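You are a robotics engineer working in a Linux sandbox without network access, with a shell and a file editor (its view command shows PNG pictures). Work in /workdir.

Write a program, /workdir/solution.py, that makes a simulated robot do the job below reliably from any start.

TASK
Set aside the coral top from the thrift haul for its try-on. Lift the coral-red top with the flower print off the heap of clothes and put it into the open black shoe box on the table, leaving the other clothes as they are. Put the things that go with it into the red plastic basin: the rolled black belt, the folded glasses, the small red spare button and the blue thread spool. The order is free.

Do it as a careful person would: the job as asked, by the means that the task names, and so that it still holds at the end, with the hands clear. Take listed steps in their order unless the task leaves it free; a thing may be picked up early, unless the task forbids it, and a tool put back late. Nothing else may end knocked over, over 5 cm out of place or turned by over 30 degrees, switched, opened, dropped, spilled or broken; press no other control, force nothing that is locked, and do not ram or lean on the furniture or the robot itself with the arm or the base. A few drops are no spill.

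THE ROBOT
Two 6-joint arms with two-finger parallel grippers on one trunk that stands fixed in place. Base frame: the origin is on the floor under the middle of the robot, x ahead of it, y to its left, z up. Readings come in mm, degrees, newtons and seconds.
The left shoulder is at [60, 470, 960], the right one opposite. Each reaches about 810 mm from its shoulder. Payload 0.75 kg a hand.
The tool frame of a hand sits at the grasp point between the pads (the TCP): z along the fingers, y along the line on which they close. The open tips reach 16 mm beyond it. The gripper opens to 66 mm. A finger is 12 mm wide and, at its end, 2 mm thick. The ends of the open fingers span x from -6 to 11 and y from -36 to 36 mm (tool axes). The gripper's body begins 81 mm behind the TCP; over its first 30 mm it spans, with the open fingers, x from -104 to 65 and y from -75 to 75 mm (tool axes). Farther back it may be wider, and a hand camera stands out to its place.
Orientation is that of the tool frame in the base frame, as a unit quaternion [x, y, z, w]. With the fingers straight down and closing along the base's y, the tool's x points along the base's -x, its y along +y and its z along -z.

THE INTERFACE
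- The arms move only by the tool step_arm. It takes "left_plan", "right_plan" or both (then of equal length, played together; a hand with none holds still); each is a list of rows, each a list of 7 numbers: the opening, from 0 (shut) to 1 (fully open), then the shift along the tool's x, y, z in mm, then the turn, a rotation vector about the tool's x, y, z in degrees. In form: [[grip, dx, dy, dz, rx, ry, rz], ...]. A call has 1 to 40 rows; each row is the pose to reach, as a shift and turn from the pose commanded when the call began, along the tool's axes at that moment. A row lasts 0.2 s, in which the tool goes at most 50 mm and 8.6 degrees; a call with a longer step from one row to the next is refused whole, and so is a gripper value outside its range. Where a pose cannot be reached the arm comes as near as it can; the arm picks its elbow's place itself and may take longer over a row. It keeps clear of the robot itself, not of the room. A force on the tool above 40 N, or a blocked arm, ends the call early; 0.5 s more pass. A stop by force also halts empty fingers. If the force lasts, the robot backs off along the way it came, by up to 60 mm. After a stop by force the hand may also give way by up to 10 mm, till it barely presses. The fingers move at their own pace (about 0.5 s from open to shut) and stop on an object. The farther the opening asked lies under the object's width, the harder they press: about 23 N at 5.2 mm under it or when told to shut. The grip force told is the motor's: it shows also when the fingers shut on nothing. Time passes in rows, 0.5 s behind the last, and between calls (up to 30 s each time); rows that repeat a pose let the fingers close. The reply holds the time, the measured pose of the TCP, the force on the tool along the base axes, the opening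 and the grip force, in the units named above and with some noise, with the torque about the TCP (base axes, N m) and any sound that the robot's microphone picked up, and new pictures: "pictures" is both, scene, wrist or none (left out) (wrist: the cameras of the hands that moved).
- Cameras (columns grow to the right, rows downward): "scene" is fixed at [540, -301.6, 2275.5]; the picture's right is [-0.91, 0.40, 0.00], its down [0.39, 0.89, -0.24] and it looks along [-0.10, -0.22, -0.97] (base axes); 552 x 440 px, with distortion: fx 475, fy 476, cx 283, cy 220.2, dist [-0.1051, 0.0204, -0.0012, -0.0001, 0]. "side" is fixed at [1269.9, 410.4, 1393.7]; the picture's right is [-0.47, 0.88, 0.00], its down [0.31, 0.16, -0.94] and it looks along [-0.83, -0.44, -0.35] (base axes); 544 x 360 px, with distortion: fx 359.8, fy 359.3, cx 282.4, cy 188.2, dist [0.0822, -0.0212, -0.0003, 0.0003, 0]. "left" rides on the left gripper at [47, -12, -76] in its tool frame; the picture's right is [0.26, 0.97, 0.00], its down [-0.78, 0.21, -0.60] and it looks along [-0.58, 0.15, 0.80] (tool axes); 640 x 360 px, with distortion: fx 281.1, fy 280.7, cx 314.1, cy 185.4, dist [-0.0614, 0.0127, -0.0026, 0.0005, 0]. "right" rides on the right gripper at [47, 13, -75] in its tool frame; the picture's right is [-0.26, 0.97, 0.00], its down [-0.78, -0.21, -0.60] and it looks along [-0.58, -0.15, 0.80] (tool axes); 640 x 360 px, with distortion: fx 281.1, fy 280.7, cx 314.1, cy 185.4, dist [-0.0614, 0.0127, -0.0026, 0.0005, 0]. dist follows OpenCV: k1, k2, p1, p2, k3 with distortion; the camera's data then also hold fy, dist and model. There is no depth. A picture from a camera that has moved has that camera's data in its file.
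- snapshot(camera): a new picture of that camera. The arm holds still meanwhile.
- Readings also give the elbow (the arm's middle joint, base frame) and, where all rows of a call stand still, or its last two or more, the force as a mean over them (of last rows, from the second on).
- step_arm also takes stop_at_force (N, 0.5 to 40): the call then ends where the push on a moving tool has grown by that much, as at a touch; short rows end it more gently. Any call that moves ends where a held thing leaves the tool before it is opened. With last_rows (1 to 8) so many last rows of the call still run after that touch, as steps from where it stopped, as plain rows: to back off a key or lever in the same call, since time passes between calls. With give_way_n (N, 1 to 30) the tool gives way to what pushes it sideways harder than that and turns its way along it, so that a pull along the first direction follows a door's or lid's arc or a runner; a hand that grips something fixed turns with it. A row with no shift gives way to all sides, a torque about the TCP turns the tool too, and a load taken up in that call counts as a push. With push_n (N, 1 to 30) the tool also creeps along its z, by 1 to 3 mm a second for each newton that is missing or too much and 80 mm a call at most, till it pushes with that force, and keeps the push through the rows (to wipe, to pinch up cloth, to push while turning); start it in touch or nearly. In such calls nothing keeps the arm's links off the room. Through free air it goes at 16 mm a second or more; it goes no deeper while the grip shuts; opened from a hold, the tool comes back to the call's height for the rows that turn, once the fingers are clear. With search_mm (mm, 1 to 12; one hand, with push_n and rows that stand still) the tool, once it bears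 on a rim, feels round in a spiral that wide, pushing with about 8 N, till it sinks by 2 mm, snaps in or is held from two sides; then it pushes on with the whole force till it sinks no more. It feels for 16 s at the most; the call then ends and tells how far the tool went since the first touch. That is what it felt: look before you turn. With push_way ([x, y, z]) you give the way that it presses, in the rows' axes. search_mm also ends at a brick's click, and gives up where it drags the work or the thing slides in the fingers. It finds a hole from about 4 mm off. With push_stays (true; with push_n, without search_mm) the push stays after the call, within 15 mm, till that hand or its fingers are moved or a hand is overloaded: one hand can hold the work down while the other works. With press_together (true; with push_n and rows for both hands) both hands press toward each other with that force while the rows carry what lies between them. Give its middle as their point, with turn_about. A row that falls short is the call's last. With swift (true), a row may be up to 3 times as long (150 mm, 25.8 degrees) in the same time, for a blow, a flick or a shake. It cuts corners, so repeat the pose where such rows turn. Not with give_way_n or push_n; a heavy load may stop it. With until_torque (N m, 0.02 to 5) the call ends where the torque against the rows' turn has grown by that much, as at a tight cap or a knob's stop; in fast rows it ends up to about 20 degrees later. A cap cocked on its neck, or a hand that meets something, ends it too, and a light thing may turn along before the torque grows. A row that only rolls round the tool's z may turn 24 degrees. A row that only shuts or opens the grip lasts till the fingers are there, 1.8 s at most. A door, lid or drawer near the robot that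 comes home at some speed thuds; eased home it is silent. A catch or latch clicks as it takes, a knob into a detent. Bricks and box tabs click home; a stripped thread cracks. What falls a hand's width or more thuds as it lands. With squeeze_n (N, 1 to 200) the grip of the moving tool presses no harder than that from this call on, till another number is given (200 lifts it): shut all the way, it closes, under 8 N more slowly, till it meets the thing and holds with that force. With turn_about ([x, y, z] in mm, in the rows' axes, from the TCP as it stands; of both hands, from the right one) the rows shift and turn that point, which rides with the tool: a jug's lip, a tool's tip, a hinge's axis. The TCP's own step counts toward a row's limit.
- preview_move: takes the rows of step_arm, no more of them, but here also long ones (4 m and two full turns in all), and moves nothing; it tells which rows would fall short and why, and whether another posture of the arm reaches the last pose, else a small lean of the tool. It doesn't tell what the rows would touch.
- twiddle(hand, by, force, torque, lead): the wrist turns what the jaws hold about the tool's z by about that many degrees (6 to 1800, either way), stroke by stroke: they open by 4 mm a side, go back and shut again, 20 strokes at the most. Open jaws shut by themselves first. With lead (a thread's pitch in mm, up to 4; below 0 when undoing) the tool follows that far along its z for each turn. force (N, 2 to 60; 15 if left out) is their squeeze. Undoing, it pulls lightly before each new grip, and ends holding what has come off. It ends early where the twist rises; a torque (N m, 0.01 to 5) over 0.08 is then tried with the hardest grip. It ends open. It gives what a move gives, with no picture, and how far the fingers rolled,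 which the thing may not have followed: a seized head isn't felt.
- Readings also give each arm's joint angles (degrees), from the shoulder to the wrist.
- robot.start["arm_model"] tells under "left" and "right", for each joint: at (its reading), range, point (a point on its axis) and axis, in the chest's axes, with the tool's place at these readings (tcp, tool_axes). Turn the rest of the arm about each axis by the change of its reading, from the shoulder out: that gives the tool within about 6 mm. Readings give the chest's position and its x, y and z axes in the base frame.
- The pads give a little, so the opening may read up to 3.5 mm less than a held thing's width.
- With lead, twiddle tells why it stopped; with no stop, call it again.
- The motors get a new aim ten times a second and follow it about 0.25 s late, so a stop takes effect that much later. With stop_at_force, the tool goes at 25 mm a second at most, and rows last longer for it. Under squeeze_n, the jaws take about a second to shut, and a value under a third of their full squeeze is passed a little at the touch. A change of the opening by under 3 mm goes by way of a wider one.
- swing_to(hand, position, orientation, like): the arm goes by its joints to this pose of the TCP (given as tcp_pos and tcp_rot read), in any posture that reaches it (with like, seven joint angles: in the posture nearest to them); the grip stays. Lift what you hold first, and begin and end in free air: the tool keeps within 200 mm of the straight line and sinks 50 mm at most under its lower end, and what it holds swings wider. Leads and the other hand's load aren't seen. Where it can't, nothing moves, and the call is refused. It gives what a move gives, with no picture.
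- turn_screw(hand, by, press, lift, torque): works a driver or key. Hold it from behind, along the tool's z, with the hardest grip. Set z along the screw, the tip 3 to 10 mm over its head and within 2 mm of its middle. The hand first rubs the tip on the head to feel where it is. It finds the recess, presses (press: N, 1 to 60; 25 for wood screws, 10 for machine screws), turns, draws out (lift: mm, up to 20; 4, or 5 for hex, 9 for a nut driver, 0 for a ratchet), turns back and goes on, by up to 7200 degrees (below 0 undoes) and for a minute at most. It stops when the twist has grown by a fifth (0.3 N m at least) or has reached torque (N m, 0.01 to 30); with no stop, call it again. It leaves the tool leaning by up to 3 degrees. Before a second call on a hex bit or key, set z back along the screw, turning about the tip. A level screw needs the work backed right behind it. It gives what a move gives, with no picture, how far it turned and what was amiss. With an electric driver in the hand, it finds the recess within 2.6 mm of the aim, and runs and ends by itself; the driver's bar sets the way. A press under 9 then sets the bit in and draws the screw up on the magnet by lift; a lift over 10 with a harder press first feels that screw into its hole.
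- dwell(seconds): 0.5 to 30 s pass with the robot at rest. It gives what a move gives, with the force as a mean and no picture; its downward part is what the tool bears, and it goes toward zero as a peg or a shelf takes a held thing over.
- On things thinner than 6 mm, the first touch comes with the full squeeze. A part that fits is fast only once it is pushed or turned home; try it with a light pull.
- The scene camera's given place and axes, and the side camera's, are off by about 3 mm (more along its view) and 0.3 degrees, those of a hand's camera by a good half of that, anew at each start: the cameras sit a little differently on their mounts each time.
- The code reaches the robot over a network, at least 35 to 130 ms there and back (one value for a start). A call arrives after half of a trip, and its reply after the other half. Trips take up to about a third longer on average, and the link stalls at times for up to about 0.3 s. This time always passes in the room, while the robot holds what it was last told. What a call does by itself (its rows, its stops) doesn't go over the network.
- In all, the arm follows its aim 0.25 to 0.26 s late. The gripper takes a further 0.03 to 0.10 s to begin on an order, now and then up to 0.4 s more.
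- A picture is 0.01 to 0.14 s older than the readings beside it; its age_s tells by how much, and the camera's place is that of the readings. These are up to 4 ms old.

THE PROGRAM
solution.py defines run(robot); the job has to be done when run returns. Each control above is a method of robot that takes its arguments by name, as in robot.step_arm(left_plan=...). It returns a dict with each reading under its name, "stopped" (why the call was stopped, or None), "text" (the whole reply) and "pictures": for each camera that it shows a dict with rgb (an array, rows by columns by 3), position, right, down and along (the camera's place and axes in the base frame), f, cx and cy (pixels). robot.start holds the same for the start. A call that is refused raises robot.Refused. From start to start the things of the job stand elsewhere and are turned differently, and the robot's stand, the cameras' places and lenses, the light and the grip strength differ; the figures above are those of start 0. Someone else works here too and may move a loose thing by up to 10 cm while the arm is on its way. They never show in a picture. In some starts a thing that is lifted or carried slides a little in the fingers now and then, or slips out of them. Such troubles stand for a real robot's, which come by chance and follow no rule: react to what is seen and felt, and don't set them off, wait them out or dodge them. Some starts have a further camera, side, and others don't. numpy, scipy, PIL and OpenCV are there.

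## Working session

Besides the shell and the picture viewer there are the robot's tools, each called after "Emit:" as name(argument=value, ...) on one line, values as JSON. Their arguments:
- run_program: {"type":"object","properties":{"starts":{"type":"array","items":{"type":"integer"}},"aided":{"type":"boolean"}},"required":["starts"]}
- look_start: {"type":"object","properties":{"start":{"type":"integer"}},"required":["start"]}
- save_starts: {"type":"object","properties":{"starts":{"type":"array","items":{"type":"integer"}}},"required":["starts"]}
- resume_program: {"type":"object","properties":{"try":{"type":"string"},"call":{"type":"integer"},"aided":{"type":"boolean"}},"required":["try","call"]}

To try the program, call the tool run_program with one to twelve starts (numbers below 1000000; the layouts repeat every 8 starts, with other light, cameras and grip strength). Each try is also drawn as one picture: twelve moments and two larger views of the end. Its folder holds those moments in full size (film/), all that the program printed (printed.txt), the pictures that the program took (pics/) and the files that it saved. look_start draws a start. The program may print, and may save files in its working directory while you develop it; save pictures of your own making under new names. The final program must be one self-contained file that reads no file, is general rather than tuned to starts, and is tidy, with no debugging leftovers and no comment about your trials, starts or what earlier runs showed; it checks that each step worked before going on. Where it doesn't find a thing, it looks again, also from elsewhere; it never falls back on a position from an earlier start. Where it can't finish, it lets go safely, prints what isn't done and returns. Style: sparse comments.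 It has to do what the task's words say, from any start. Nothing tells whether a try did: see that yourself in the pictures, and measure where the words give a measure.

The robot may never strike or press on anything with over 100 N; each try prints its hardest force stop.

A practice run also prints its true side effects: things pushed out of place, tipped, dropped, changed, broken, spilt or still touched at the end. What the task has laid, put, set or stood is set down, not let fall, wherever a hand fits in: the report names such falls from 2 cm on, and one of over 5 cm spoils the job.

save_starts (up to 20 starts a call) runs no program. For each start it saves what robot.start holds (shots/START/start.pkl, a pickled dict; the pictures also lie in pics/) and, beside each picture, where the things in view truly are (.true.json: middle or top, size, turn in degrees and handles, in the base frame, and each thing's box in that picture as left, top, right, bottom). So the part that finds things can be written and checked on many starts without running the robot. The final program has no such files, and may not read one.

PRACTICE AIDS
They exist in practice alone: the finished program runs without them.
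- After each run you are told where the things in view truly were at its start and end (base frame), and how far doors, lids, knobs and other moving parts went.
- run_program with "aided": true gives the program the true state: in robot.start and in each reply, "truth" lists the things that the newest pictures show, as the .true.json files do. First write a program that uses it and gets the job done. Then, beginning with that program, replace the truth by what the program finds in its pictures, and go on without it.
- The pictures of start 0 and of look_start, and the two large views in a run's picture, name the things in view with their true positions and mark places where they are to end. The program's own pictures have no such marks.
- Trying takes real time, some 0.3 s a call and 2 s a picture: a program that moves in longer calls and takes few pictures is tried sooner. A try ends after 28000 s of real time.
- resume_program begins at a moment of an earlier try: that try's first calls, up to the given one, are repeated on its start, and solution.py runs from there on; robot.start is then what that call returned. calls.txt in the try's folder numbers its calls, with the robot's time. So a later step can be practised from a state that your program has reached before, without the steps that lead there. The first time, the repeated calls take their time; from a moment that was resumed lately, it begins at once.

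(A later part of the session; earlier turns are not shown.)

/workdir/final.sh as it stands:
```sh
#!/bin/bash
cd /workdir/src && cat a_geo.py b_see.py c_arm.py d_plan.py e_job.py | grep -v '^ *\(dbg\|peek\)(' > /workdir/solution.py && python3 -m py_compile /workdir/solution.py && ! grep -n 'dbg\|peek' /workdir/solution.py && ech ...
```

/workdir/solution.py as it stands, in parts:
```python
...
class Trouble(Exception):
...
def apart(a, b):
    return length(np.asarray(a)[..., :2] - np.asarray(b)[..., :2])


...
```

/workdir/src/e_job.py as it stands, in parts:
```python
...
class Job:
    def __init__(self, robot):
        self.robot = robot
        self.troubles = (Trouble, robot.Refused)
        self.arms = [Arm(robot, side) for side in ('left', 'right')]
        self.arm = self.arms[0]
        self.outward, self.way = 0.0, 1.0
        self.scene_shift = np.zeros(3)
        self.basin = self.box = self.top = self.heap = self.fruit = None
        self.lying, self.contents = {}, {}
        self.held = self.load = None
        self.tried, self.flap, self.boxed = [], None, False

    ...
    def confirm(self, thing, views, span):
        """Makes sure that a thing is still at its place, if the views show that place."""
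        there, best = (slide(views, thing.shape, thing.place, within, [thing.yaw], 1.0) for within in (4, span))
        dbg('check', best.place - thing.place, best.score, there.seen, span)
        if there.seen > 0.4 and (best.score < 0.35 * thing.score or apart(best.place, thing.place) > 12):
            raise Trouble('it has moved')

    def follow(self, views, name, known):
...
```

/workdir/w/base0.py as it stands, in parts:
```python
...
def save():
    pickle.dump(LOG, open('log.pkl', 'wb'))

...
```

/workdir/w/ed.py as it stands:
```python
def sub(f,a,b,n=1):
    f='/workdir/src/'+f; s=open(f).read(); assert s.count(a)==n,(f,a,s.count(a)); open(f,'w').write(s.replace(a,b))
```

View /workdir/w/belt032.png

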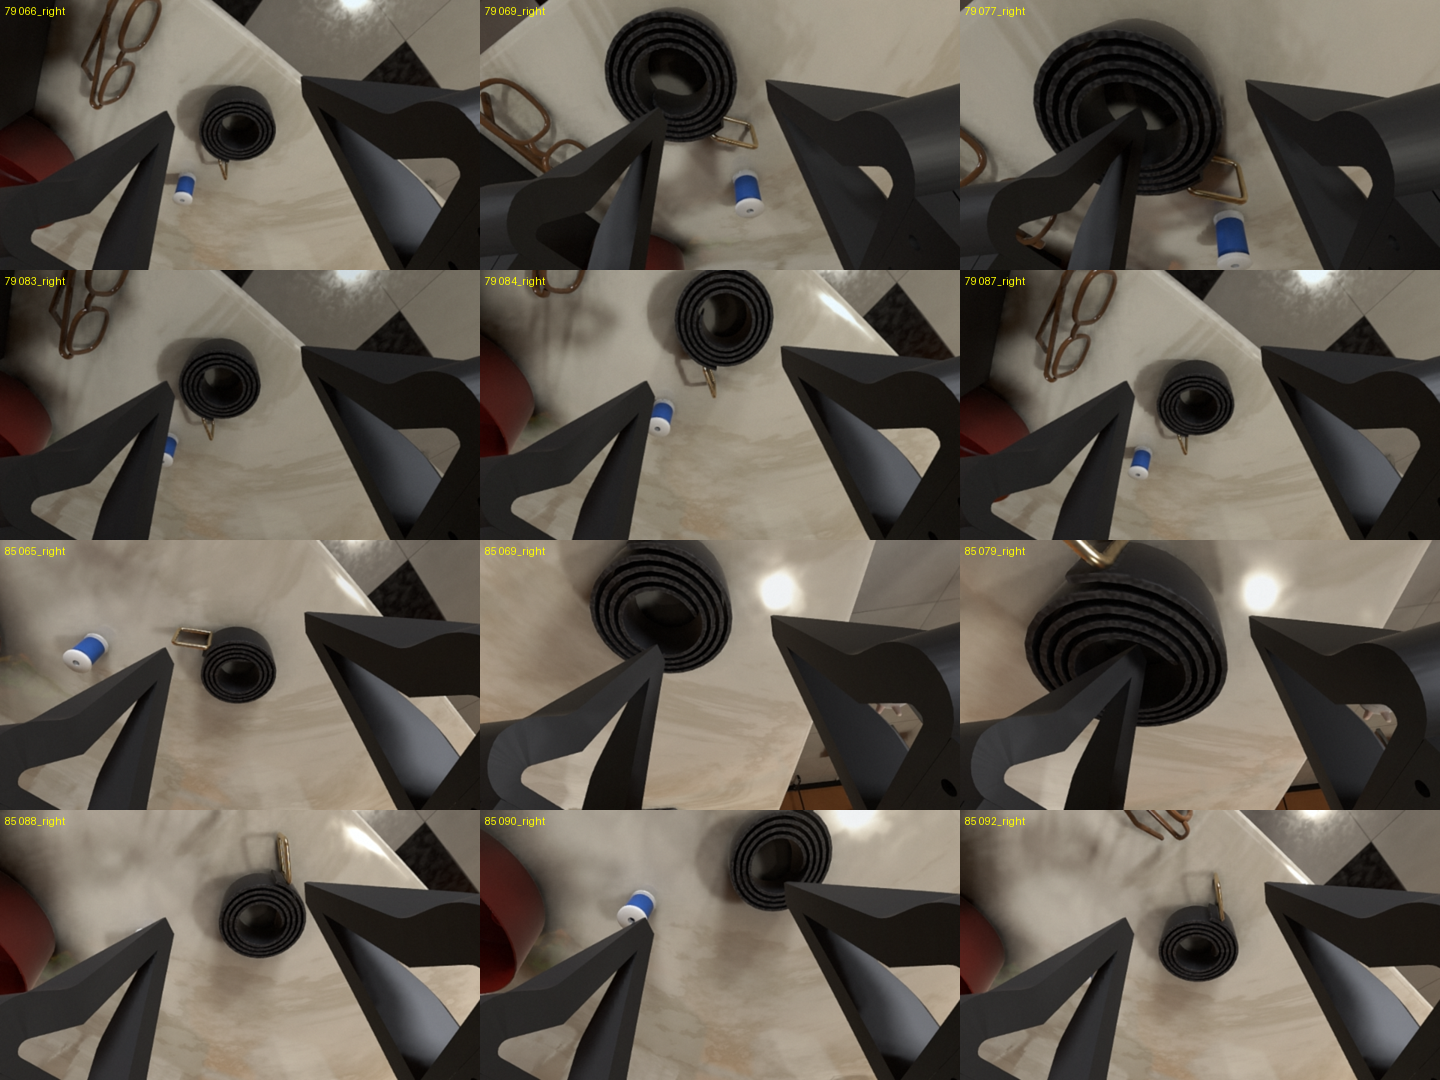

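Emit:
run_program(starts=[86,87,88,89,90,91,92,93,94,95])

```text
start 86: the program ran to its end; ended at 305 s after 144 calls; force stops 0; side effects: none; picture: runs/033_start86/film.png
truly, at the start (base frame, mm): rolled belt middle [498.0, 774.0, 779.0], turned -178.0 degrees; red plastic basin middle [630.0, 480.0, 798.0], turned -90.0 degrees; folded glasses middle [392.0, 561.0, 781.0], turned -2.0 degrees; button middle [584.0, 600.0, 762.0], turned 169.0 degrees; thread spool middle [594.0, 744.0, 781.0], turned 68.0 degrees; coral print fleece top middle [494.0, -132.0, 850.0], its own corners (two of the hem, then the upper outer ends) [[592.0, 3.0, 842.0], [608.0, -8.0, 830.0], [591.0, -66.0, 851.0], [577.0, -58.0, 853.0]], the middle of its top edge [580.0, -212.0, 816.0], 33% lying open; shoe box middle [441.0, 332.0, 820.0], turned -91.0 degrees; white sleeveless blouse middle [466.0, -179.0, 778.0], its own corners (two of the hem, then the upper outer ends) [[645.0, 10.0, 761.0], [286.0, -31.0, 719.0], [313.0, -44.0, 784.0], [596.0, -19.0, 771.0]], the middle of its top edge [453.0, -56.0, 789.0], 56% lying open; navy vest top middle [456.0, -160.0, 772.0], its own corners (two of the hem, then the upper outer ends) [[274.0, -237.0, 684.0], [593.0, -330.0, 709.0], [557.0, -329.0, 762.0], [283.0, -231.0, 746.0]], the middle of its top edge [422.0, -262.0, 770.0], 58% lying open; taupe knitted tank middle [514.0, -127.0, 804.0], its own corners (two of the hem, then the upper outer ends) [[403.0, -258.0, 780.0], [411.0, -269.0, 794.0], [460.0, -238.0, 804.0], [448.0, -227.0, 807.0]], the middle of its top edge [590.0, -209.0, 823.0], 34% lying open; denim shorts middle [484.0, -105.0, 822.0], its own corners (two of the hem, then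 the upper outer ends) [[339.0, -230.0, 790.0], [334.0, -226.0, 791.0], [432.0, 26.0, 805.0], [434.0, 26.0, 799.0]], the middle of its top edge [596.0, 20.0, 801.0], 51% lying open; yellow halter top middle [386.0, -74.0, 792.0], its own corners [[279.0, -43.0, 631.0], [275.0, -84.0, 631.0], [537.0, -214.0, 821.0], [557.0, 29.0, 844.0]], 99% lying open
truly, at the end (base frame, mm): rolled belt middle [644.0, 464.0, 785.0], turned 34.0 degrees; red plastic basin middle [629.0, 479.0, 798.0], turned -90.0 degrees; folded glasses middle [631.0, 470.0, 823.0], turned 27.0 degrees; button middle [650.0, 443.0, 766.0], turned 179.0 degrees; thread spool middle [640.0, 520.0, 785.0], turned 109.0 degrees; coral print fleece top middle [444.0, 362.0, 805.0], its own corners (two of the hem, then the upper outer ends) [[533.0, 423.0, 767.0], [439.0, 479.0, 767.0], [419.0, 456.0, 789.0], [387.0, 400.0, 786.0]], the middle of its top edge [448.0, 341.0, 769.0], 23% lying open; shoe box middle [441.0, 334.0, 821.0], turned -91.0 degrees; white sleeveless blouse middle [466.0, -180.0, 778.0], its own corners (two of the hem, then the upper outer ends) [[645.0, 10.0, 761.0], [286.0, -32.0, 719.0], [313.0, -45.0, 784.0], [596.0, -19.0, 771.0]], the middle of its top edge [454.0, -56.0, 789.0], 56% lying open; navy vest top middle [456.0, -160.0, 772.0], its own corners (two of the hem, then the upper outer ends) [[274.0, -236.0, 684.0], [593.0, -329.0, 708.0], [557.0, -330.0, 762.0], [283.0, -231.0, 746.0]], the middle of its top edge [422.0, -262.0, 770.0], 58% lying open; taupe knitted tank middle [515.0, -129.0, 806.0], its own corners (two of the hem, then the upper outer ends) [[404.0, -259.0, 780.0], [412.0, -271.0, 794.0], [461.0, -240.0, 805.0], [450.0, -229.0, 808.0]], the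 middle of its top edge [589.0, -211.0, 826.0], 33% lying open; denim shorts middle [484.0, -107.0, 824.0], its own corners (two of the hem, then the upper outer ends) [[339.0, -230.0, 789.0], [335.0, -227.0, 791.0], [432.0, 24.0, 807.0], [433.0, 24.0, 801.0]], the middle of its top edge [595.0, 19.0, 802.0], 50% lying open; yellow halter top middle [384.0, -75.0, 793.0], its own corners [[280.0, -42.0, 631.0], [275.0, -85.0, 632.0], [537.0, -209.0, 823.0], [551.0, 29.0, 848.0]], 97% lying open
Done.

start 87: the program ran to its end; ended at 316 s after 161 calls; force stops 0; side effects: none; picture: runs/033_start87/film.png
truly, at the start (base frame, mm): rolled belt middle [582.0, -432.0, 779.0], turned -24.0 degrees; red plastic basin middle [573.0, -743.0, 798.0], turned -135.0 degrees; folded glasses middle [460.0, -530.0, 781.0], turned 136.0 degrees; button middle [655.0, -637.0, 762.0], turned 33.0 degrees; thread spool middle [664.0, -520.0, 781.0], turned 166.0 degrees; coral print fleece top middle [44.0, -1079.0, 850.0], its own corners (two of the hem, then the upper outer ends) [[209.0, -1053.0, 842.0], [213.0, -1072.0, 830.0], [159.0, -1101.0, 851.0], [155.0, -1085.0, 853.0]], the middle of its top edge [48.0, -1196.0, 816.0], 33% lying open; shoe box middle [334.0, -714.0, 820.0], turned -136.0 degrees
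truly, at the end (base frame, mm): rolled belt middle [574.0, -764.0, 783.0], turned -7.0 degrees; red plastic basin middle [572.0, -743.0, 798.0], turned -134.0 degrees; folded glasses middle [571.0, -745.0, 822.0], turned 140.0 degrees; button middle [609.0, -745.0, 766.0], turned -39.0 degrees; thread spool middle [586.0, -701.0, 785.0], turned -104.0 degrees; coral print fleece top middle [325.0, -736.0, 797.0], its own corners (two of the hem, then the upper outer ends) [[481.0, -695.0, 773.0], [423.0, -689.0, 767.0], [388.0, -715.0, 774.0], [382.0, -702.0, 768.0]], the middle of its top edge [272.0, -769.0, 770.0], 24% lying open; shoe box middle [336.0, -714.0, 820.0], turned -136.0 degrees
Done.

start 88: the program ran to its end; ended at 285 s after 149 calls; force stops 0; side effects: none; picture: runs/033_start88/film.png
truly, at the start (base frame, mm): rolled belt middle [618.0, -369.0, 779.0], turned -38.0 degrees; red plastic basin middle [573.0, -743.0, 798.0], turned -135.0 degrees; folded glasses middle [542.0, -523.0, 781.0], turned -128.0 degrees; button middle [659.0, -653.0, 762.0], turned 99.0 degrees; thread spool middle [674.0, -583.0, 781.0], turned -72.0 degrees; coral print fleece top middle [44.0, -1079.0, 850.0], its own corners (two of the hem, then the upper outer ends) [[209.0, -1053.0, 842.0], [213.0, -1072.0, 830.0], [159.0, -1101.0, 851.0], [155.0, -1085.0, 853.0]], the middle of its top edge [48.0, -1196.0, 816.0], 33% lying open; shoe box middle [334.0, -714.0, 820.0], turned -136.0 degrees
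truly, at the end (base frame, mm): rolled belt middle [592.0, -742.0, 785.0], turned -84.0 degrees; red plastic basin middle [573.0, -743.0, 798.0], turned -135.0 degrees; folded glasses middle [578.0, -737.0, 823.0], turned 120.0 degrees; button middle [609.0, -742.0, 766.0], turned 39.0 degrees; thread spool middle [550.0, -781.0, 785.0], turned 178.0 degrees; coral print fleece top middle [328.0, -731.0, 801.0], its own corners (two of the hem, then the upper outer ends) [[449.0, -685.0, 767.0], [435.0, -683.0, 767.0], [397.0, -698.0, 772.0], [387.0, -691.0, 783.0]], the middle of its top edge [294.0, -766.0, 769.0], 23% lying open; shoe box middle [337.0, -714.0, 820.0], turned -136.0 degrees
Done.

start 89: the program ran to its end; ended at 307 s after 157 calls; force stops 0; side effects: none; picture: runs/033_start89/film.png
truly, at the start (base frame, mm): rolled belt middle [451.0, 739.0, 779.0], turned 119.0 degrees; red plastic basin middle [630.0, 480.0, 798.0], turned -90.0 degrees; folded glasses middle [400.0, 560.0, 781.0], turned 0.0 degrees; button middle [433.0, 640.0, 762.0], turned 0.0 degrees; thread spool middle [685.0, 719.0, 781.0], turned -166.0 degrees; coral print fleece top middle [494.0, -132.0, 850.0], its own corners (two of the hem, then the upper outer ends) [[592.0, 3.0, 842.0], [608.0, -8.0, 830.0], [591.0, -66.0, 851.0], [577.0, -58.0, 853.0]], the middle of its top edge [580.0, -212.0, 816.0], 33% lying open; shoe box middle [441.0, 332.0, 820.0], turned -91.0 degrees; white sleeveless blouse middle [466.0, -179.0, 778.0], its own corners (two of the hem, then the upper outer ends) [[645.0, 10.0, 761.0], [286.0, -31.0, 719.0], [313.0, -44.0, 784.0], [596.0, -19.0, 771.0]], the middle of its top edge [453.0, -56.0, 789.0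], 56% lying open; navy vest top middle [456.0, -160.0, 772.0], its own corners (two of the hem, then the upper outer ends) [[274.0, -237.0, 684.0], [593.0, -330.0, 709.0], [557.0, -329.0, 762.0], [283.0, -231.0, 746.0]], the middle of its top edge [422.0, -262.0, 770.0], 58% lying open; taupe knitted tank middle [514.0, -127.0, 804.0], its own corners (two of the hem, then the upper outer ends) [[403.0, -258.0, 780.0], [411.0, -269.0, 794.0], [460.0, -238.0, 804.0], [448.0, -227.0, 807.0]], the middle of its top edge [590.0, -209.0, 823.0], 34% lying open; denim shorts middle [484.0, -105.0, 822.0], its own corners (two of the hem, then the upper outer ends) [[339.0, -230.0, 790.0], [334.0, -226.0, 791.0], [432.0, 26.0, 805.0], [434.0, 26.0, 799.0]], the middle of its top edge [596.0, 20.0, 801.0], 51% lying open; yellow halter top middle [386.0, -74.0, 792.0], its own corners [[279.0, -43.0, 631.0], [275.0, -84.0, 631.0], [537.0, -214.0, 821.0], [557.0, 29.0, 844.0]], 99% lying open
truly, at the end (base frame, mm): rolled belt middle [619.0, 463.0, 784.0], turned 146.0 degrees; red plastic basin middle [630.0, 479.0, 798.0], turned -90.0 degrees; folded glasses middle [629.0, 474.0, 825.0], turned 11.0 degrees; button middle [657.0, 446.0, 766.0], turned -80.0 degrees; thread spool middle [644.0, 523.0, 785.0], turned -96.0 degrees; coral print fleece top middle [438.0, 338.0, 805.0], its own corners (two of the hem, then the upper outer ends) [[469.0, 455.0, 767.0], [446.0, 462.0, 767.0], [424.0, 426.0, 777.0], [372.0, 389.0, 809.0]], the middle of its top edge [444.0, 304.0, 769.0], 22% lying open; shoe box middle [442.0, 334.0, 821.0], turned -91.0 degrees; white sleeveless blouse middle [466.0, -180.0, 778.0], its own corners (two of the hem, then the upper outer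 ends) [[645.0, 10.0, 761.0], [286.0, -31.0, 719.0], [312.0, -44.0, 784.0], [596.0, -19.0, 771.0]], the middle of its top edge [453.0, -56.0, 789.0], 56% lying open; navy vest top middle [456.0, -160.0, 772.0], its own corners (two of the hem, then the upper outer ends) [[274.0, -236.0, 684.0], [593.0, -329.0, 708.0], [557.0, -329.0, 762.0], [283.0, -231.0, 746.0]], the middle of its top edge [422.0, -262.0, 770.0], 58% lying open; taupe knitted tank middle [515.0, -128.0, 806.0], its own corners (two of the hem, then the upper outer ends) [[403.0, -259.0, 780.0], [411.0, -270.0, 794.0], [460.0, -239.0, 805.0], [449.0, -229.0, 808.0]], the middle of its top edge [588.0, -211.0, 826.0], 33% lying open; denim shorts middle [484.0, -106.0, 824.0], its own corners (two of the hem, then the upper outer ends) [[338.0, -230.0, 790.0], [333.0, -226.0, 791.0], [432.0, 25.0, 807.0], [433.0, 24.0, 801.0]], the middle of its top edge [595.0, 19.0, 802.0], 51% lying open; yellow halter top middle [384.0, -75.0, 793.0], its own corners [[280.0, -43.0, 630.0], [275.0, -84.0, 631.0], [536.0, -214.0, 824.0], [554.0, 26.0, 846.0]], 97% lying open
glasses: it has moved
Done.

start 90: the program ran to its end; ended at 362 s after 170 calls; force stops 0; side effects: none; picture: runs/033_start90/film.png
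truly, at the start (base frame, mm): rolled belt middle [403.0, 705.0, 779.0], turned -155.0 degrees; red plastic basin middle [580.0, 430.0, 798.0], turned -90.0 degrees; folded glasses middle [350.0, 510.0, 781.0], turned 0.0 degrees; button middle [543.0, 608.0, 762.0], turned -79.0 degrees; thread spool middle [592.0, 606.0, 781.0], turned -99.0 degrees; coral print fleece top middle [444.0, -182.0, 850.0], its own corners (two of the hem, then the upper outer ends) [[542.0, -47.0, 842.0], [558.0, -58.0, 830.0], [541.0, -116.0, 851.0], [527.0, -108.0, 853.0]], the middle of its top edge [530.0, -262.0, 816.0], 33% lying open; shoe box middle [391.0, 282.0, 820.0], turned -91.0 degrees; white sleeveless blouse middle [416.0, -229.0, 778.0], its own corners (two of the hem, then the upper outer ends) [[595.0, -40.0, 761.0], [236.0, -81.0, 719.0], [263.0, -94.0, 784.0], [546.0, -69.0, 771.0]], the middle of its top edge [403.0, -106.0, 789.0], 56% lying open; navy vest top middle [406.0, -210.0, 772.0], its own corners (two of the hem, then the upper outer ends) [[224.0, -287.0, 684.0], [543.0, -380.0, 709.0], [507.0, -379.0, 762.0], [233.0, -281.0, 746.0]], the middle of its top edge [372.0, -312.0, 770.0], 58% lying open; taupe knitted tank middle [464.0, -177.0, 804.0], its own corners (two of the hem, then the upper outer ends) [[353.0, -308.0, 780.0], [361.0, -319.0, 794.0], [410.0, -288.0, 804.0], [398.0, -277.0, 807.0]], the middle of its top edge [540.0, -259.0, 823.0], 34% lying open; denim shorts middle [434.0, -155.0, 822.0], its own corners (two of the hem, then the upper outer ends) [[289.0, -280.0, 790.0], [284.0, -276.0, 791.0], [382.0, -24.0, 805.0], [384.0, -24.0, 799.0]], the middle of its top edge [546.0, -30.0, 801.0], 51% lying open; yellow halter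 top middle [336.0, -124.0, 792.0], its own corners [[229.0, -93.0, 631.0], [225.0, -134.0, 631.0], [487.0, -264.0, 821.0], [507.0, -21.0, 844.0]], 99% lying open
truly, at the end (base frame, mm): rolled belt middle [566.0, 444.0, 783.0], turned -150.0 degrees; red plastic basin middle [580.0, 430.0, 798.0], turned -90.0 degrees; folded glasses middle [581.0, 435.0, 822.0], turned -11.0 degrees; button middle [612.0, 405.0, 766.0], turned -123.0 degrees; thread spool middle [578.0, 386.0, 785.0], turned 110.0 degrees; coral print fleece top middle [389.0, 301.0, 806.0], its own corners (two of the hem, then the upper outer ends) [[476.0, 419.0, 780.0], [396.0, 424.0, 766.0], [380.0, 395.0, 784.0], [318.0, 325.0, 803.0]], the middle of its top edge [414.0, 276.0, 769.0], 24% lying open; shoe box middle [391.0, 283.0, 820.0], turned -91.0 degrees; white sleeveless blouse middle [416.0, -230.0, 778.0], its own corners (two of the hem, then the upper outer ends) [[595.0, -40.0, 761.0], [236.0, -82.0, 719.0], [263.0, -95.0, 785.0], [546.0, -70.0, 771.0]], the middle of its top edge [404.0, -107.0, 789.0], 56% lying open; navy vest top middle [406.0, -210.0, 772.0], its own corners (two of the hem, then the upper outer ends) [[224.0, -286.0, 683.0], [543.0, -379.0, 708.0], [507.0, -380.0, 762.0], [233.0, -281.0, 746.0]], the middle of its top edge [372.0, -312.0, 770.0], 58% lying open; taupe knitted tank middle [465.0, -179.0, 805.0], its own corners (two of the hem, then the upper outer ends) [[353.0, -310.0, 780.0], [362.0, -321.0, 793.0], [411.0, -290.0, 805.0], [399.0, -279.0, 808.0]], the middle of its top edge [538.0, -261.0, 826.0], 33% lying open; denim shorts middle [434.0, -157.0, 824.0], its own corners (two of the hem, then the upper outer ends) [[289.0, -281.0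, 789.0], [284.0, -277.0, 791.0], [382.0, -26.0, 807.0], [383.0, -26.0, 802.0]], the middle of its top edge [545.0, -31.0, 802.0], 51% lying open; yellow halter top middle [335.0, -126.0, 793.0], its own corners [[230.0, -91.0, 631.0], [225.0, -135.0, 632.0], [487.0, -261.0, 824.0], [503.0, -23.0, 847.0]], 97% lying open
spool: it has moved
spool: it has moved
spool: it has moved
spool: it has moved
spool: it has moved
Done.

start 91: the program ran to its end; ended at 235 s after 125 calls; force stops 0; side effects: none; picture: runs/033_start91/film.png
truly, at the start (base frame, mm): rolled belt middle [418.0, 770.0, 779.0], turned 33.0 degrees; red plastic basin middle [672.0, 644.0, 798.0], turned -45.0 degrees; folded glasses middle [378.0, 612.0, 781.0], turned -66.0 degrees; button middle [540.0, 591.0, 762.0], turned 20.0 degrees; thread spool middle [610.0, 820.0, 781.0], turned 63.0 degrees; coral print fleece top middle [1008.0, 114.0, 850.0], its own corners (two of the hem, then the upper outer ends) [[982.0, 280.0, 842.0], [1001.0, 283.0, 830.0], [1030.0, 230.0, 851.0], [1015.0, 226.0, 853.0]], the middle of its top edge [1125.0, 119.0, 816.0], 33% lying open; shoe box middle [643.0, 405.0, 820.0], turned -46.0 degrees
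truly, at the end (base frame, mm): rolled belt middle [681.0, 659.0, 785.0], turned -32.0 degrees; red plastic basin middle [672.0, 644.0, 798.0], turned -45.0 degrees; folded glasses middle [666.0, 649.0, 823.0], turned 99.0 degrees; button middle [708.0, 642.0, 766.0], turned -108.0 degrees; thread spool middle [678.0, 600.0, 785.0], turned -9.0 degrees; coral print fleece top middle [1008.0, 114.0, 850.0], its own corners (two of the hem, then the upper outer ends) [[982.0, 280.0, 842.0], [1001.0, 283.0, 830.0], [1030.0, 230.0, 851.0], [1015.0, 226.0, 853.0]], the middle of its top edge [1125.0, 119.0, 816.0], 33% lying open; shoe box middle [643.0, 405.0, 820.0], turned -46.0 degrees
the top lies 56 mm beyond the reach of the arm
Not done: the top into the box.

start 92: the program ran to its end; ended at 284 s after 138 calls; force stops 0; side effects: none; picture: runs/033_start92/film.png
truly, at the start (base frame, mm): rolled belt middle [443.0, 727.0, 779.0], turned 94.0 degrees; red plastic basin middle [630.0, 480.0, 798.0], turned -90.0 degrees; folded glasses middle [400.0, 560.0, 781.0], turned 0.0 degrees; button middle [535.0, 629.0, 762.0], turned 142.0 degrees; thread spool middle [641.0, 704.0, 781.0], turned 20.0 degrees; coral print fleece top middle [494.0, -132.0, 850.0], its own corners (two of the hem, then the upper outer ends) [[592.0, 3.0, 842.0], [608.0, -8.0, 830.0], [591.0, -66.0, 851.0], [577.0, -58.0, 853.0]], the middle of its top edge [580.0, -212.0, 816.0], 33% lying open; shoe box middle [441.0, 332.0, 820.0], turned -91.0 degrees; white sleeveless blouse middle [466.0, -179.0, 778.0], its own corners (two of the hem, then the upper outer ends) [[645.0, 10.0, 761.0], [286.0, -31.0, 719.0], [313.0, -44.0, 784.0], [596.0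, -19.0, 771.0]], the middle of its top edge [453.0, -56.0, 789.0], 56% lying open; navy vest top middle [456.0, -160.0, 772.0], its own corners (two of the hem, then the upper outer ends) [[274.0, -237.0, 684.0], [593.0, -330.0, 709.0], [557.0, -329.0, 762.0], [283.0, -231.0, 746.0]], the middle of its top edge [422.0, -262.0, 770.0], 58% lying open; taupe knitted tank middle [514.0, -127.0, 804.0], its own corners (two of the hem, then the upper outer ends) [[403.0, -258.0, 780.0], [411.0, -269.0, 794.0], [460.0, -238.0, 804.0], [448.0, -227.0, 807.0]], the middle of its top edge [590.0, -209.0, 823.0], 34% lying open; denim shorts middle [484.0, -105.0, 822.0], its own corners (two of the hem, then the upper outer ends) [[339.0, -230.0, 790.0], [334.0, -226.0, 791.0], [432.0, 26.0, 805.0], [434.0, 26.0, 799.0]], the middle of its top edge [596.0, 20.0, 801.0], 51% lying open; yellow halter top middle [386.0, -74.0, 792.0], its own corners [[279.0, -43.0, 631.0], [275.0, -84.0, 631.0], [537.0, -214.0, 821.0], [557.0, 29.0, 844.0]], 99% lying open
truly, at the end (base frame, mm): rolled belt middle [641.0, 463.0, 785.0], turned 32.0 degrees; red plastic basin middle [630.0, 479.0, 798.0], turned -90.0 degrees; folded glasses middle [629.0, 473.0, 823.0], turned 29.0 degrees; button middle [660.0, 454.0, 766.0], turned 153.0 degrees; thread spool middle [606.0, 519.0, 785.0], turned 111.0 degrees; coral print fleece top middle [434.0, 342.0, 804.0], its own corners (two of the hem, then the upper outer ends) [[533.0, 434.0, 767.0], [466.0, 463.0, 770.0], [461.0, 436.0, 781.0], [352.0, 408.0, 808.0]], the middle of its top edge [442.0, 310.0, 769.0], 24% lying open; shoe box middle [441.0, 333.0, 821.0], turned -91.0 degrees; white sleeveless blouse middle [466.0, -180.0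, 778.0], its own corners (two of the hem, then the upper outer ends) [[645.0, 10.0, 761.0], [286.0, -32.0, 719.0], [313.0, -45.0, 784.0], [596.0, -20.0, 771.0]], the middle of its top edge [454.0, -57.0, 789.0], 56% lying open; navy vest top middle [456.0, -160.0, 772.0], its own corners (two of the hem, then the upper outer ends) [[274.0, -236.0, 683.0], [593.0, -329.0, 708.0], [557.0, -330.0, 762.0], [283.0, -230.0, 746.0]], the middle of its top edge [422.0, -262.0, 770.0], 58% lying open; taupe knitted tank middle [515.0, -129.0, 806.0], its own corners (two of the hem, then the upper outer ends) [[404.0, -260.0, 780.0], [412.0, -271.0, 793.0], [461.0, -240.0, 805.0], [449.0, -229.0, 808.0]], the middle of its top edge [589.0, -211.0, 826.0], 33% lying open; denim shorts middle [484.0, -107.0, 824.0], its own corners (two of the hem, then the upper outer ends) [[339.0, -231.0, 789.0], [334.0, -227.0, 791.0], [432.0, 24.0, 807.0], [433.0, 24.0, 801.0]], the middle of its top edge [595.0, 19.0, 802.0], 51% lying open; yellow halter top middle [385.0, -76.0, 793.0], its own corners [[279.0, -42.0, 631.0], [275.0, -85.0, 632.0], [537.0, -214.0, 824.0], [554.0, 27.0, 846.0]], 97% lying open
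button: it has moved
Done.

start 93: the program ran to its end; ended at 292 s after 145 calls; force stops 0; side effects: none; picture: runs/033_start93/film.png
truly, at the start (base frame, mm): rolled belt middle [670.0, -415.0, 779.0], turned -133.0 degrees; red plastic basin middle [573.0, -743.0, 798.0], turned -135.0 degrees; folded glasses middle [462.0, -460.0, 781.0], turned -148.0 degrees; button middle [523.0, -615.0, 762.0], turned -93.0 degrees; thread spool middle [640.0, -568.0, 781.0], turned 60.0 degrees; coral print fleece top middle [44.0, -1079.0, 850.0], its own corners (two of the hem, then the upper outer ends) [[209.0, -1053.0, 842.0], [213.0, -1072.0, 830.0], [159.0, -1101.0, 851.0], [155.0, -1085.0, 853.0]], the middle of its top edge [48.0, -1196.0, 816.0], 33% lying open; shoe box middle [334.0, -714.0, 820.0], turned -136.0 degrees
truly, at the end (base frame, mm): rolled belt middle [551.0, -752.0, 783.0], turned 124.0 degrees; red plastic basin middle [572.0, -744.0, 798.0], turned -135.0 degrees; folded glasses middle [571.0, -747.0, 821.0], turned 131.0 degrees; button middle [602.0, -718.0, 766.0], turned -85.0 degrees; thread spool middle [583.0, -697.0, 785.0], turned 141.0 degrees; coral print fleece top middle [322.0, -728.0, 796.0], its own corners (two of the hem, then the upper outer ends) [[477.0, -698.0, 770.0], [429.0, -692.0, 767.0], [392.0, -707.0, 776.0], [380.0, -690.0, 775.0]], the middle of its top edge [299.0, -769.0, 776.0], 25% lying open; shoe box middle [337.0, -712.0, 820.0], turned -136.0 degrees
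Done.

start 94: the program ran to its end; ended at 274 s after 131 calls; force stops 0; side effects: none; picture: runs/033_start94/film.png
truly, at the start (base frame, mm): rolled belt middle [498.0, 774.0, 779.0], turned -178.0 degrees; red plastic basin middle [630.0, 480.0, 798.0], turned -90.0 degrees; folded glasses middle [392.0, 561.0, 781.0], turned -2.0 degrees; button middle [584.0, 600.0, 762.0], turned 169.0 degrees; thread spool middle [594.0, 744.0, 781.0], turned 68.0 degrees; coral print fleece top middle [494.0, -132.0, 850.0], its own corners (two of the hem, then the upper outer ends) [[592.0, 3.0, 842.0], [608.0, -8.0, 830.0], [591.0, -66.0, 851.0], [577.0, -58.0, 853.0]], the middle of its top edge [580.0, -212.0, 816.0], 33% lying open; shoe box middle [441.0, 332.0, 820.0], turned -91.0 degrees; white sleeveless blouse middle [466.0, -179.0, 778.0], its own corners (two of the hem, then the upper outer ends) [[645.0, 10.0, 761.0], [286.0, -31.0, 719.0], [313.0, -44.0, 784.0], [596.0, -19.0, 771.0]], the middle of its top edge [453.0, -56.0, 789.0], 56% lying open; navy vest top middle [456.0, -160.0, 772.0], its own corners (two of the hem, then the upper outer ends) [[274.0, -237.0, 684.0], [593.0, -330.0, 709.0], [557.0, -329.0, 762.0], [283.0, -231.0, 746.0]], the middle of its top edge [422.0, -262.0, 770.0], 58% lying open; taupe knitted tank middle [514.0, -127.0, 804.0], its own corners (two of the hem, then the upper outer ends) [[403.0, -258.0, 780.0], [411.0, -269.0, 794.0], [460.0, -238.0, 804.0], [448.0, -227.0, 807.0]], the middle of its top edge [590.0, -209.0, 823.0], 34% lying open; denim shorts middle [484.0, -105.0, 822.0], its own corners (two of the hem, then the upper outer ends) [[339.0, -230.0, 790.0], [334.0, -226.0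, 791.0], [432.0, 26.0, 805.0], [434.0, 26.0, 799.0]], the middle of its top edge [596.0, 20.0, 801.0], 51% lying open; yellow halter top middle [386.0, -74.0, 792.0], its own corners [[279.0, -43.0, 631.0], [275.0, -84.0, 631.0], [537.0, -214.0, 821.0], [557.0, 29.0, 844.0]], 99% lying open
truly, at the end (base frame, mm): rolled belt middle [615.0, 465.0, 784.0], turned 139.0 degrees; red plastic basin middle [630.0, 479.0, 798.0], turned -90.0 degrees; folded glasses middle [629.0, 471.0, 824.0], turned 11.0 degrees; button middle [652.0, 447.0, 766.0], turned -170.0 degrees; thread spool middle [642.0, 520.0, 785.0], turned 129.0 degrees; coral print fleece top middle [434.0, 352.0, 804.0], its own corners (two of the hem, then the upper outer ends) [[476.0, 464.0, 785.0], [441.0, 460.0, 767.0], [441.0, 447.0, 776.0], [403.0, 423.0, 808.0]], the middle of its top edge [440.0, 328.0, 769.0], 22% lying open; shoe box middle [441.0, 334.0, 821.0], turned -91.0 degrees; white sleeveless blouse middle [466.0, -180.0, 778.0], its own corners (two of the hem, then the upper outer ends) [[645.0, 10.0, 761.0], [286.0, -31.0, 719.0], [312.0, -44.0, 784.0], [596.0, -19.0, 771.0]], the middle of its top edge [453.0, -56.0, 789.0], 56% lying open; navy vest top middle [456.0, -160.0, 772.0], its own corners (two of the hem, then the upper outer ends) [[274.0, -236.0, 684.0], [593.0, -329.0, 708.0], [557.0, -329.0, 762.0], [283.0, -231.0, 746.0]], the middle of its top edge [422.0, -262.0, 770.0], 58% lying open; taupe knitted tank middle [515.0, -128.0, 806.0], its own corners (two of the hem, then the upper outer ends) [[403.0, -259.0, 780.0], [411.0, -270.0, 794.0], [460.0, -239.0, 805.0], [449.0, -229.0, 808.0]], the middle of its top edge [588.0, -211.0, 826.0], 33% lying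 open; denim shorts middle [484.0, -106.0, 824.0], its own corners (two of the hem, then the upper outer ends) [[339.0, -230.0, 790.0], [334.0, -227.0, 791.0], [432.0, 25.0, 807.0], [433.0, 24.0, 801.0]], the middle of its top edge [595.0, 19.0, 802.0], 51% lying open; yellow halter top middle [385.0, -75.0, 793.0], its own corners [[280.0, -42.0, 630.0], [275.0, -84.0, 631.0], [536.0, -214.0, 824.0], [554.0, 27.0, 846.0]], 98% lying open
Done.

start 95: the program ran to its end; ended at 316 s after 158 calls; force stops 0; side effects: none; picture: runs/033_start95/film.png
truly, at the start (base frame, mm): rolled belt middle [582.0, -432.0, 779.0], turned -24.0 degrees; red plastic basin middle [573.0, -743.0, 798.0], turned -135.0 degrees; folded glasses middle [460.0, -530.0, 781.0], turned 136.0 degrees; button middle [655.0, -637.0, 762.0], turned 33.0 degrees; thread spool middle [664.0, -520.0, 781.0], turned 166.0 degrees; coral print fleece top middle [44.0, -1079.0, 850.0], its own corners (two of the hem, then the upper outer ends) [[209.0, -1053.0, 842.0], [213.0, -1072.0, 830.0], [159.0, -1101.0, 851.0], [155.0, -1085.0, 853.0]], the middle of its top edge [48.0, -1196.0, 816.0], 33% lying open; shoe box middle [334.0, -714.0, 820.0], turned -136.0 degrees
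truly, at the end (base frame, mm): rolled belt middle [595.0, -736.0, 785.0], turned -65.0 degrees; red plastic basin middle [573.0, -743.0, 798.0], turned -135.0 degrees; folded glasses middle [579.0, -735.0, 823.0], turned 129.0 degrees; button middle [605.0, -721.0, 766.0], turned -7.0 degrees; thread spool middle [552.0, -781.0, 785.0], turned 56.0 degrees; coral print fleece top middle [314.0, -733.0, 796.0], its own corners (two of the hem, then the upper outer ends) [[466.0, -700.0, 772.0], [424.0, -694.0, 767.0], [388.0, -714.0, 773.0], [377.0, -699.0, 774.0]], the middle of its top edge [265.0, -767.0, 770.0], 26% lying open; shoe box middle [336.0, -713.0, 820.0], turned -136.0 degrees
Done.
```

```bash
cd /workdir && ls runs/033_start90/pics/*.png | xargs -n1 basename | sed 's/.png//' | tr '\n' ' '; python3 - <<'E'
from PIL import Image, ImageDraw
import glob
ims=[]
for s in range(86,96):
    f=sorted(glob.glob(f'/workdir/runs/033_start{s}/film/*.png'))[-1]
    im=Image.open(f).convert('RGB').crop((60,0,580,400)).resize((400,308)); ImageDraw.Draw(im).text((5,5),str(s),fill='white'); ims.append(im)
M=Image.new('RGB',(1600,924))
for i,im in enumerate(ims): M.paste(im,(400*(i%4),308*(i//4)))
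M.save('/workdir/w/ends033.png')
E
```

```text
000_left 000_right 000_scene 000_side 001_scene 002_left 003_left 004_left 006_left 007_scene 008_left 009_left 011_left 012_left 013_left 015_left 017_left 018_scene 019_left 034_left 035_scene 047_left 048_left 050_scene 051_left 057_left 063_left 064_scene 078_left 080_left 082_left 083_scene 084_left 085_left 086_scene 087_left 091_left 092_left 094_scene 095_left 099_left 100_left 101_scene 102_left 105_left 107_left 108_scene 109_left 112_left 114_left 115_scene 116_left 122_left 127_left 128_scene 136_left 138_left 139_left 140_left 141_left 143_left 144_scene 145_left 148_left 150_left 151_scene 152_left 158_left 163_left 164_scene 177_left 178_left 179_left 180_left 181_scene 182_left 183_left 184_left 185_left 191_scene 196_left 199_scene 
```

View /workdir/w/ends033.png

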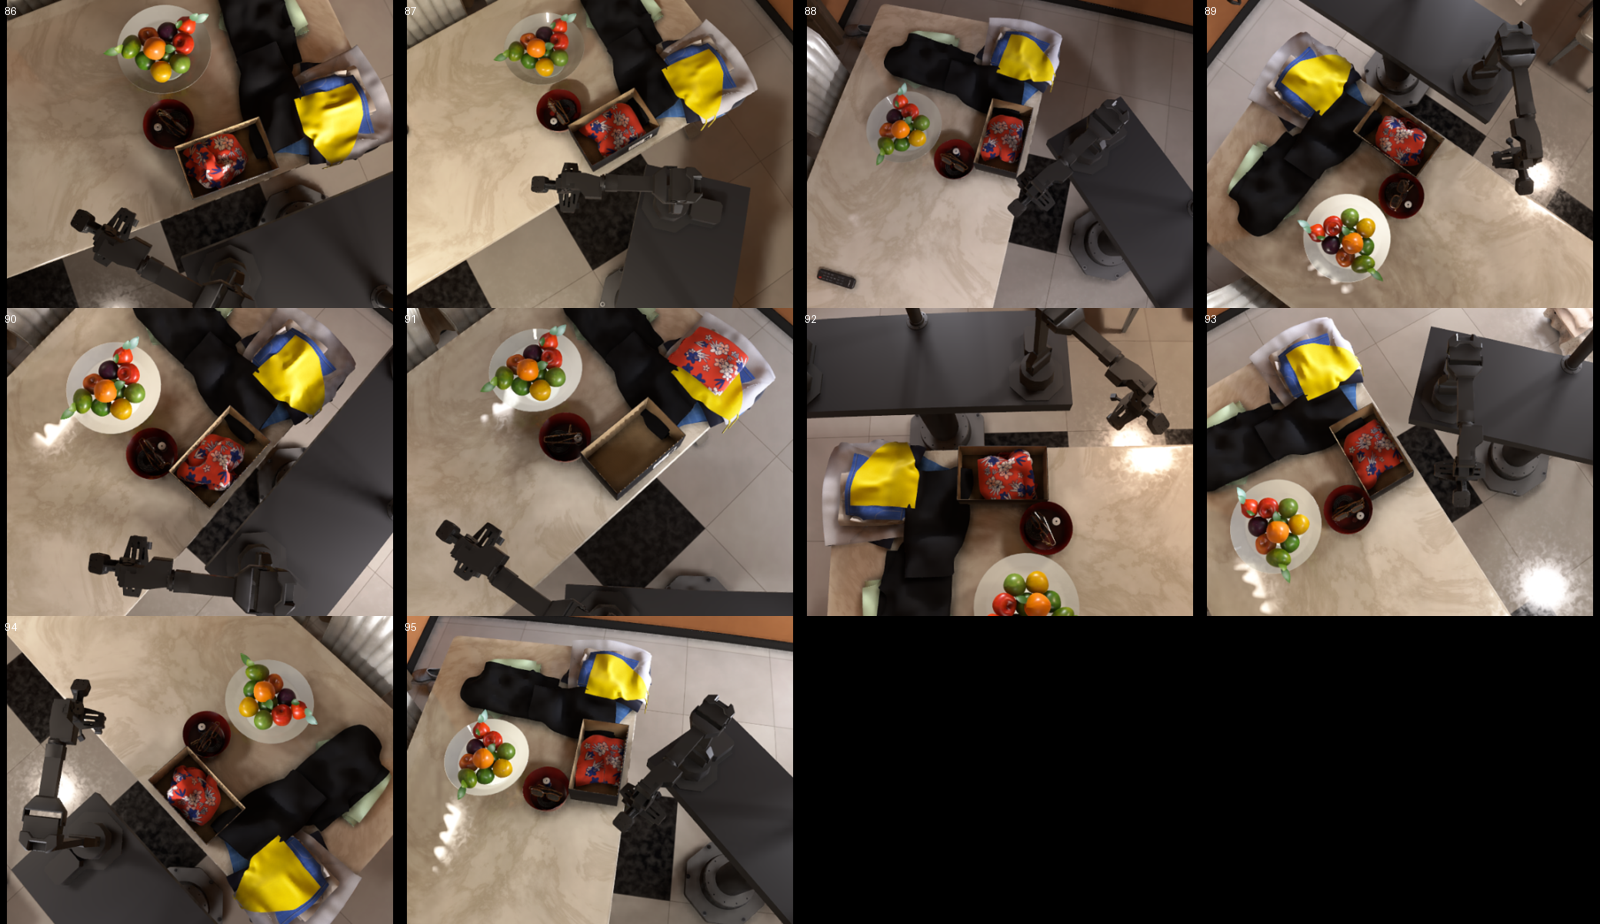

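```bash
cd /workdir && python3 - <<'E'
from PIL import Image, ImageDraw
L=[(90,n+'_left') for n in ('080','082','084','085','087','091','092','095','102','109','145','152')]
M=Image.new('RGB',(1920,1440))
for i,(s,n) in enumerate(L):
    im=Image.open(f'runs/033_start{s}/pics/{n}.png').convert('RGB'); ImageDraw.Draw(im).text((5,5),f'{s} {n}',fill='yellow')
    M.paste(im,(640*(i%3),360*(i//3)))
M.resize((1600,1200)).save('w/spool033.png')
E
```

```text
(no output)
```

View /workdir/w/spool033.png

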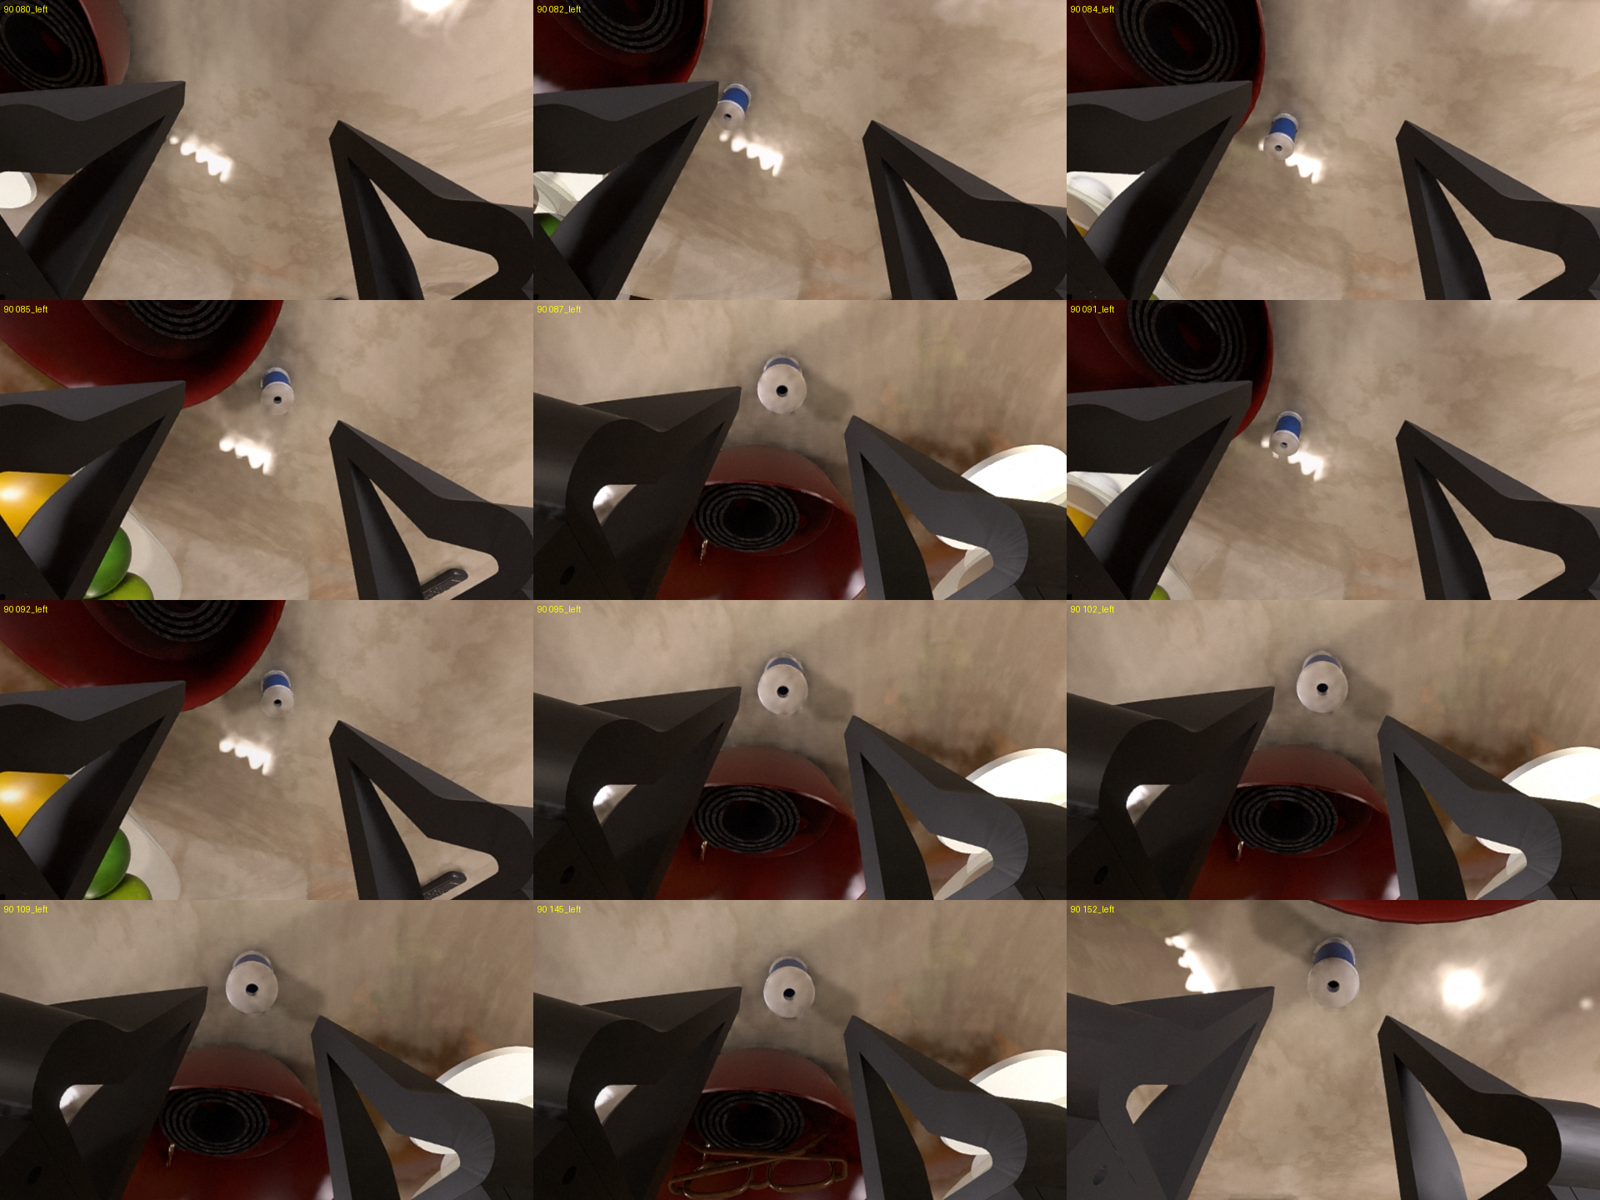

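```bash
cd /workdir && grep -n -A8 'def confirm' src/e_job.py && python3 - <<'E'
import sys; sys.path.insert(0,'w')
from ed import sub
sub('e_job.py', '''        """Makes sure that a thing is still at its place, if the views show that place."""
''', '''        """Makes sure that a thing is still at its place, unless the views hide it or it was missed there before and found again."""
        if any(missed.shape is thing.shape and apart(missed.place, thing.place) < 8 for missed in self.missed):
            return
''')
sub('e_job.py', '''            raise Trouble('it has moved')
''', '''            self.missed.append(thing)
            raise Trouble('it has moved')
''')
sub('e_job.py', '''        self.lying, self.contents = {}, {}
''', '''        self.lying, self.contents, self.missed = {}, {}, []
''')
E
./final.sh && grep -n -A9 'def confirm' solution.py
```

```text
175:    def confirm(self, thing, views, span):
176-        """Makes sure that a thing is still at its place, if the views show that place."""
177-        there, best = (slide(views, thing.shape, thing.place, within, [thing.yaw], 1.0) for within in (4, span))
178-        dbg('check', best.place - thing.place, best.score, there.seen, span)
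179-        if there.seen > 0.4 and (best.score < 0.35 * thing.score or apart(best.place, thing.place) > 12):
180-            raise Trouble('it has moved')
181-
182-    def follow(self, views, name, known):
183-        """Where a thing that may lie in the way is now, as far as the views tell."""
final built
1082:    def confirm(self, thing, views, span):
1083-        """Makes sure that a thing is still at its place, unless the views hide it or it was missed there before and found again."""
1084-        if any(missed.shape is thing.shape and apart(missed.place, thing.place) < 8 for missed in self.missed):
1085-            return
1086-        there, best = (slide(views, thing.shape, thing.place, within, [thing.yaw], 1.0) for within in (4, span))
1087-        if there.seen > 0.4 and (best.score < 0.35 * thing.score or apart(best.place, thing.place) > 12):
1088-            self.missed.append(thing)
1089-            raise Trouble('it has moved')
1090-
1091-    def follow(self, views, name, known):
```

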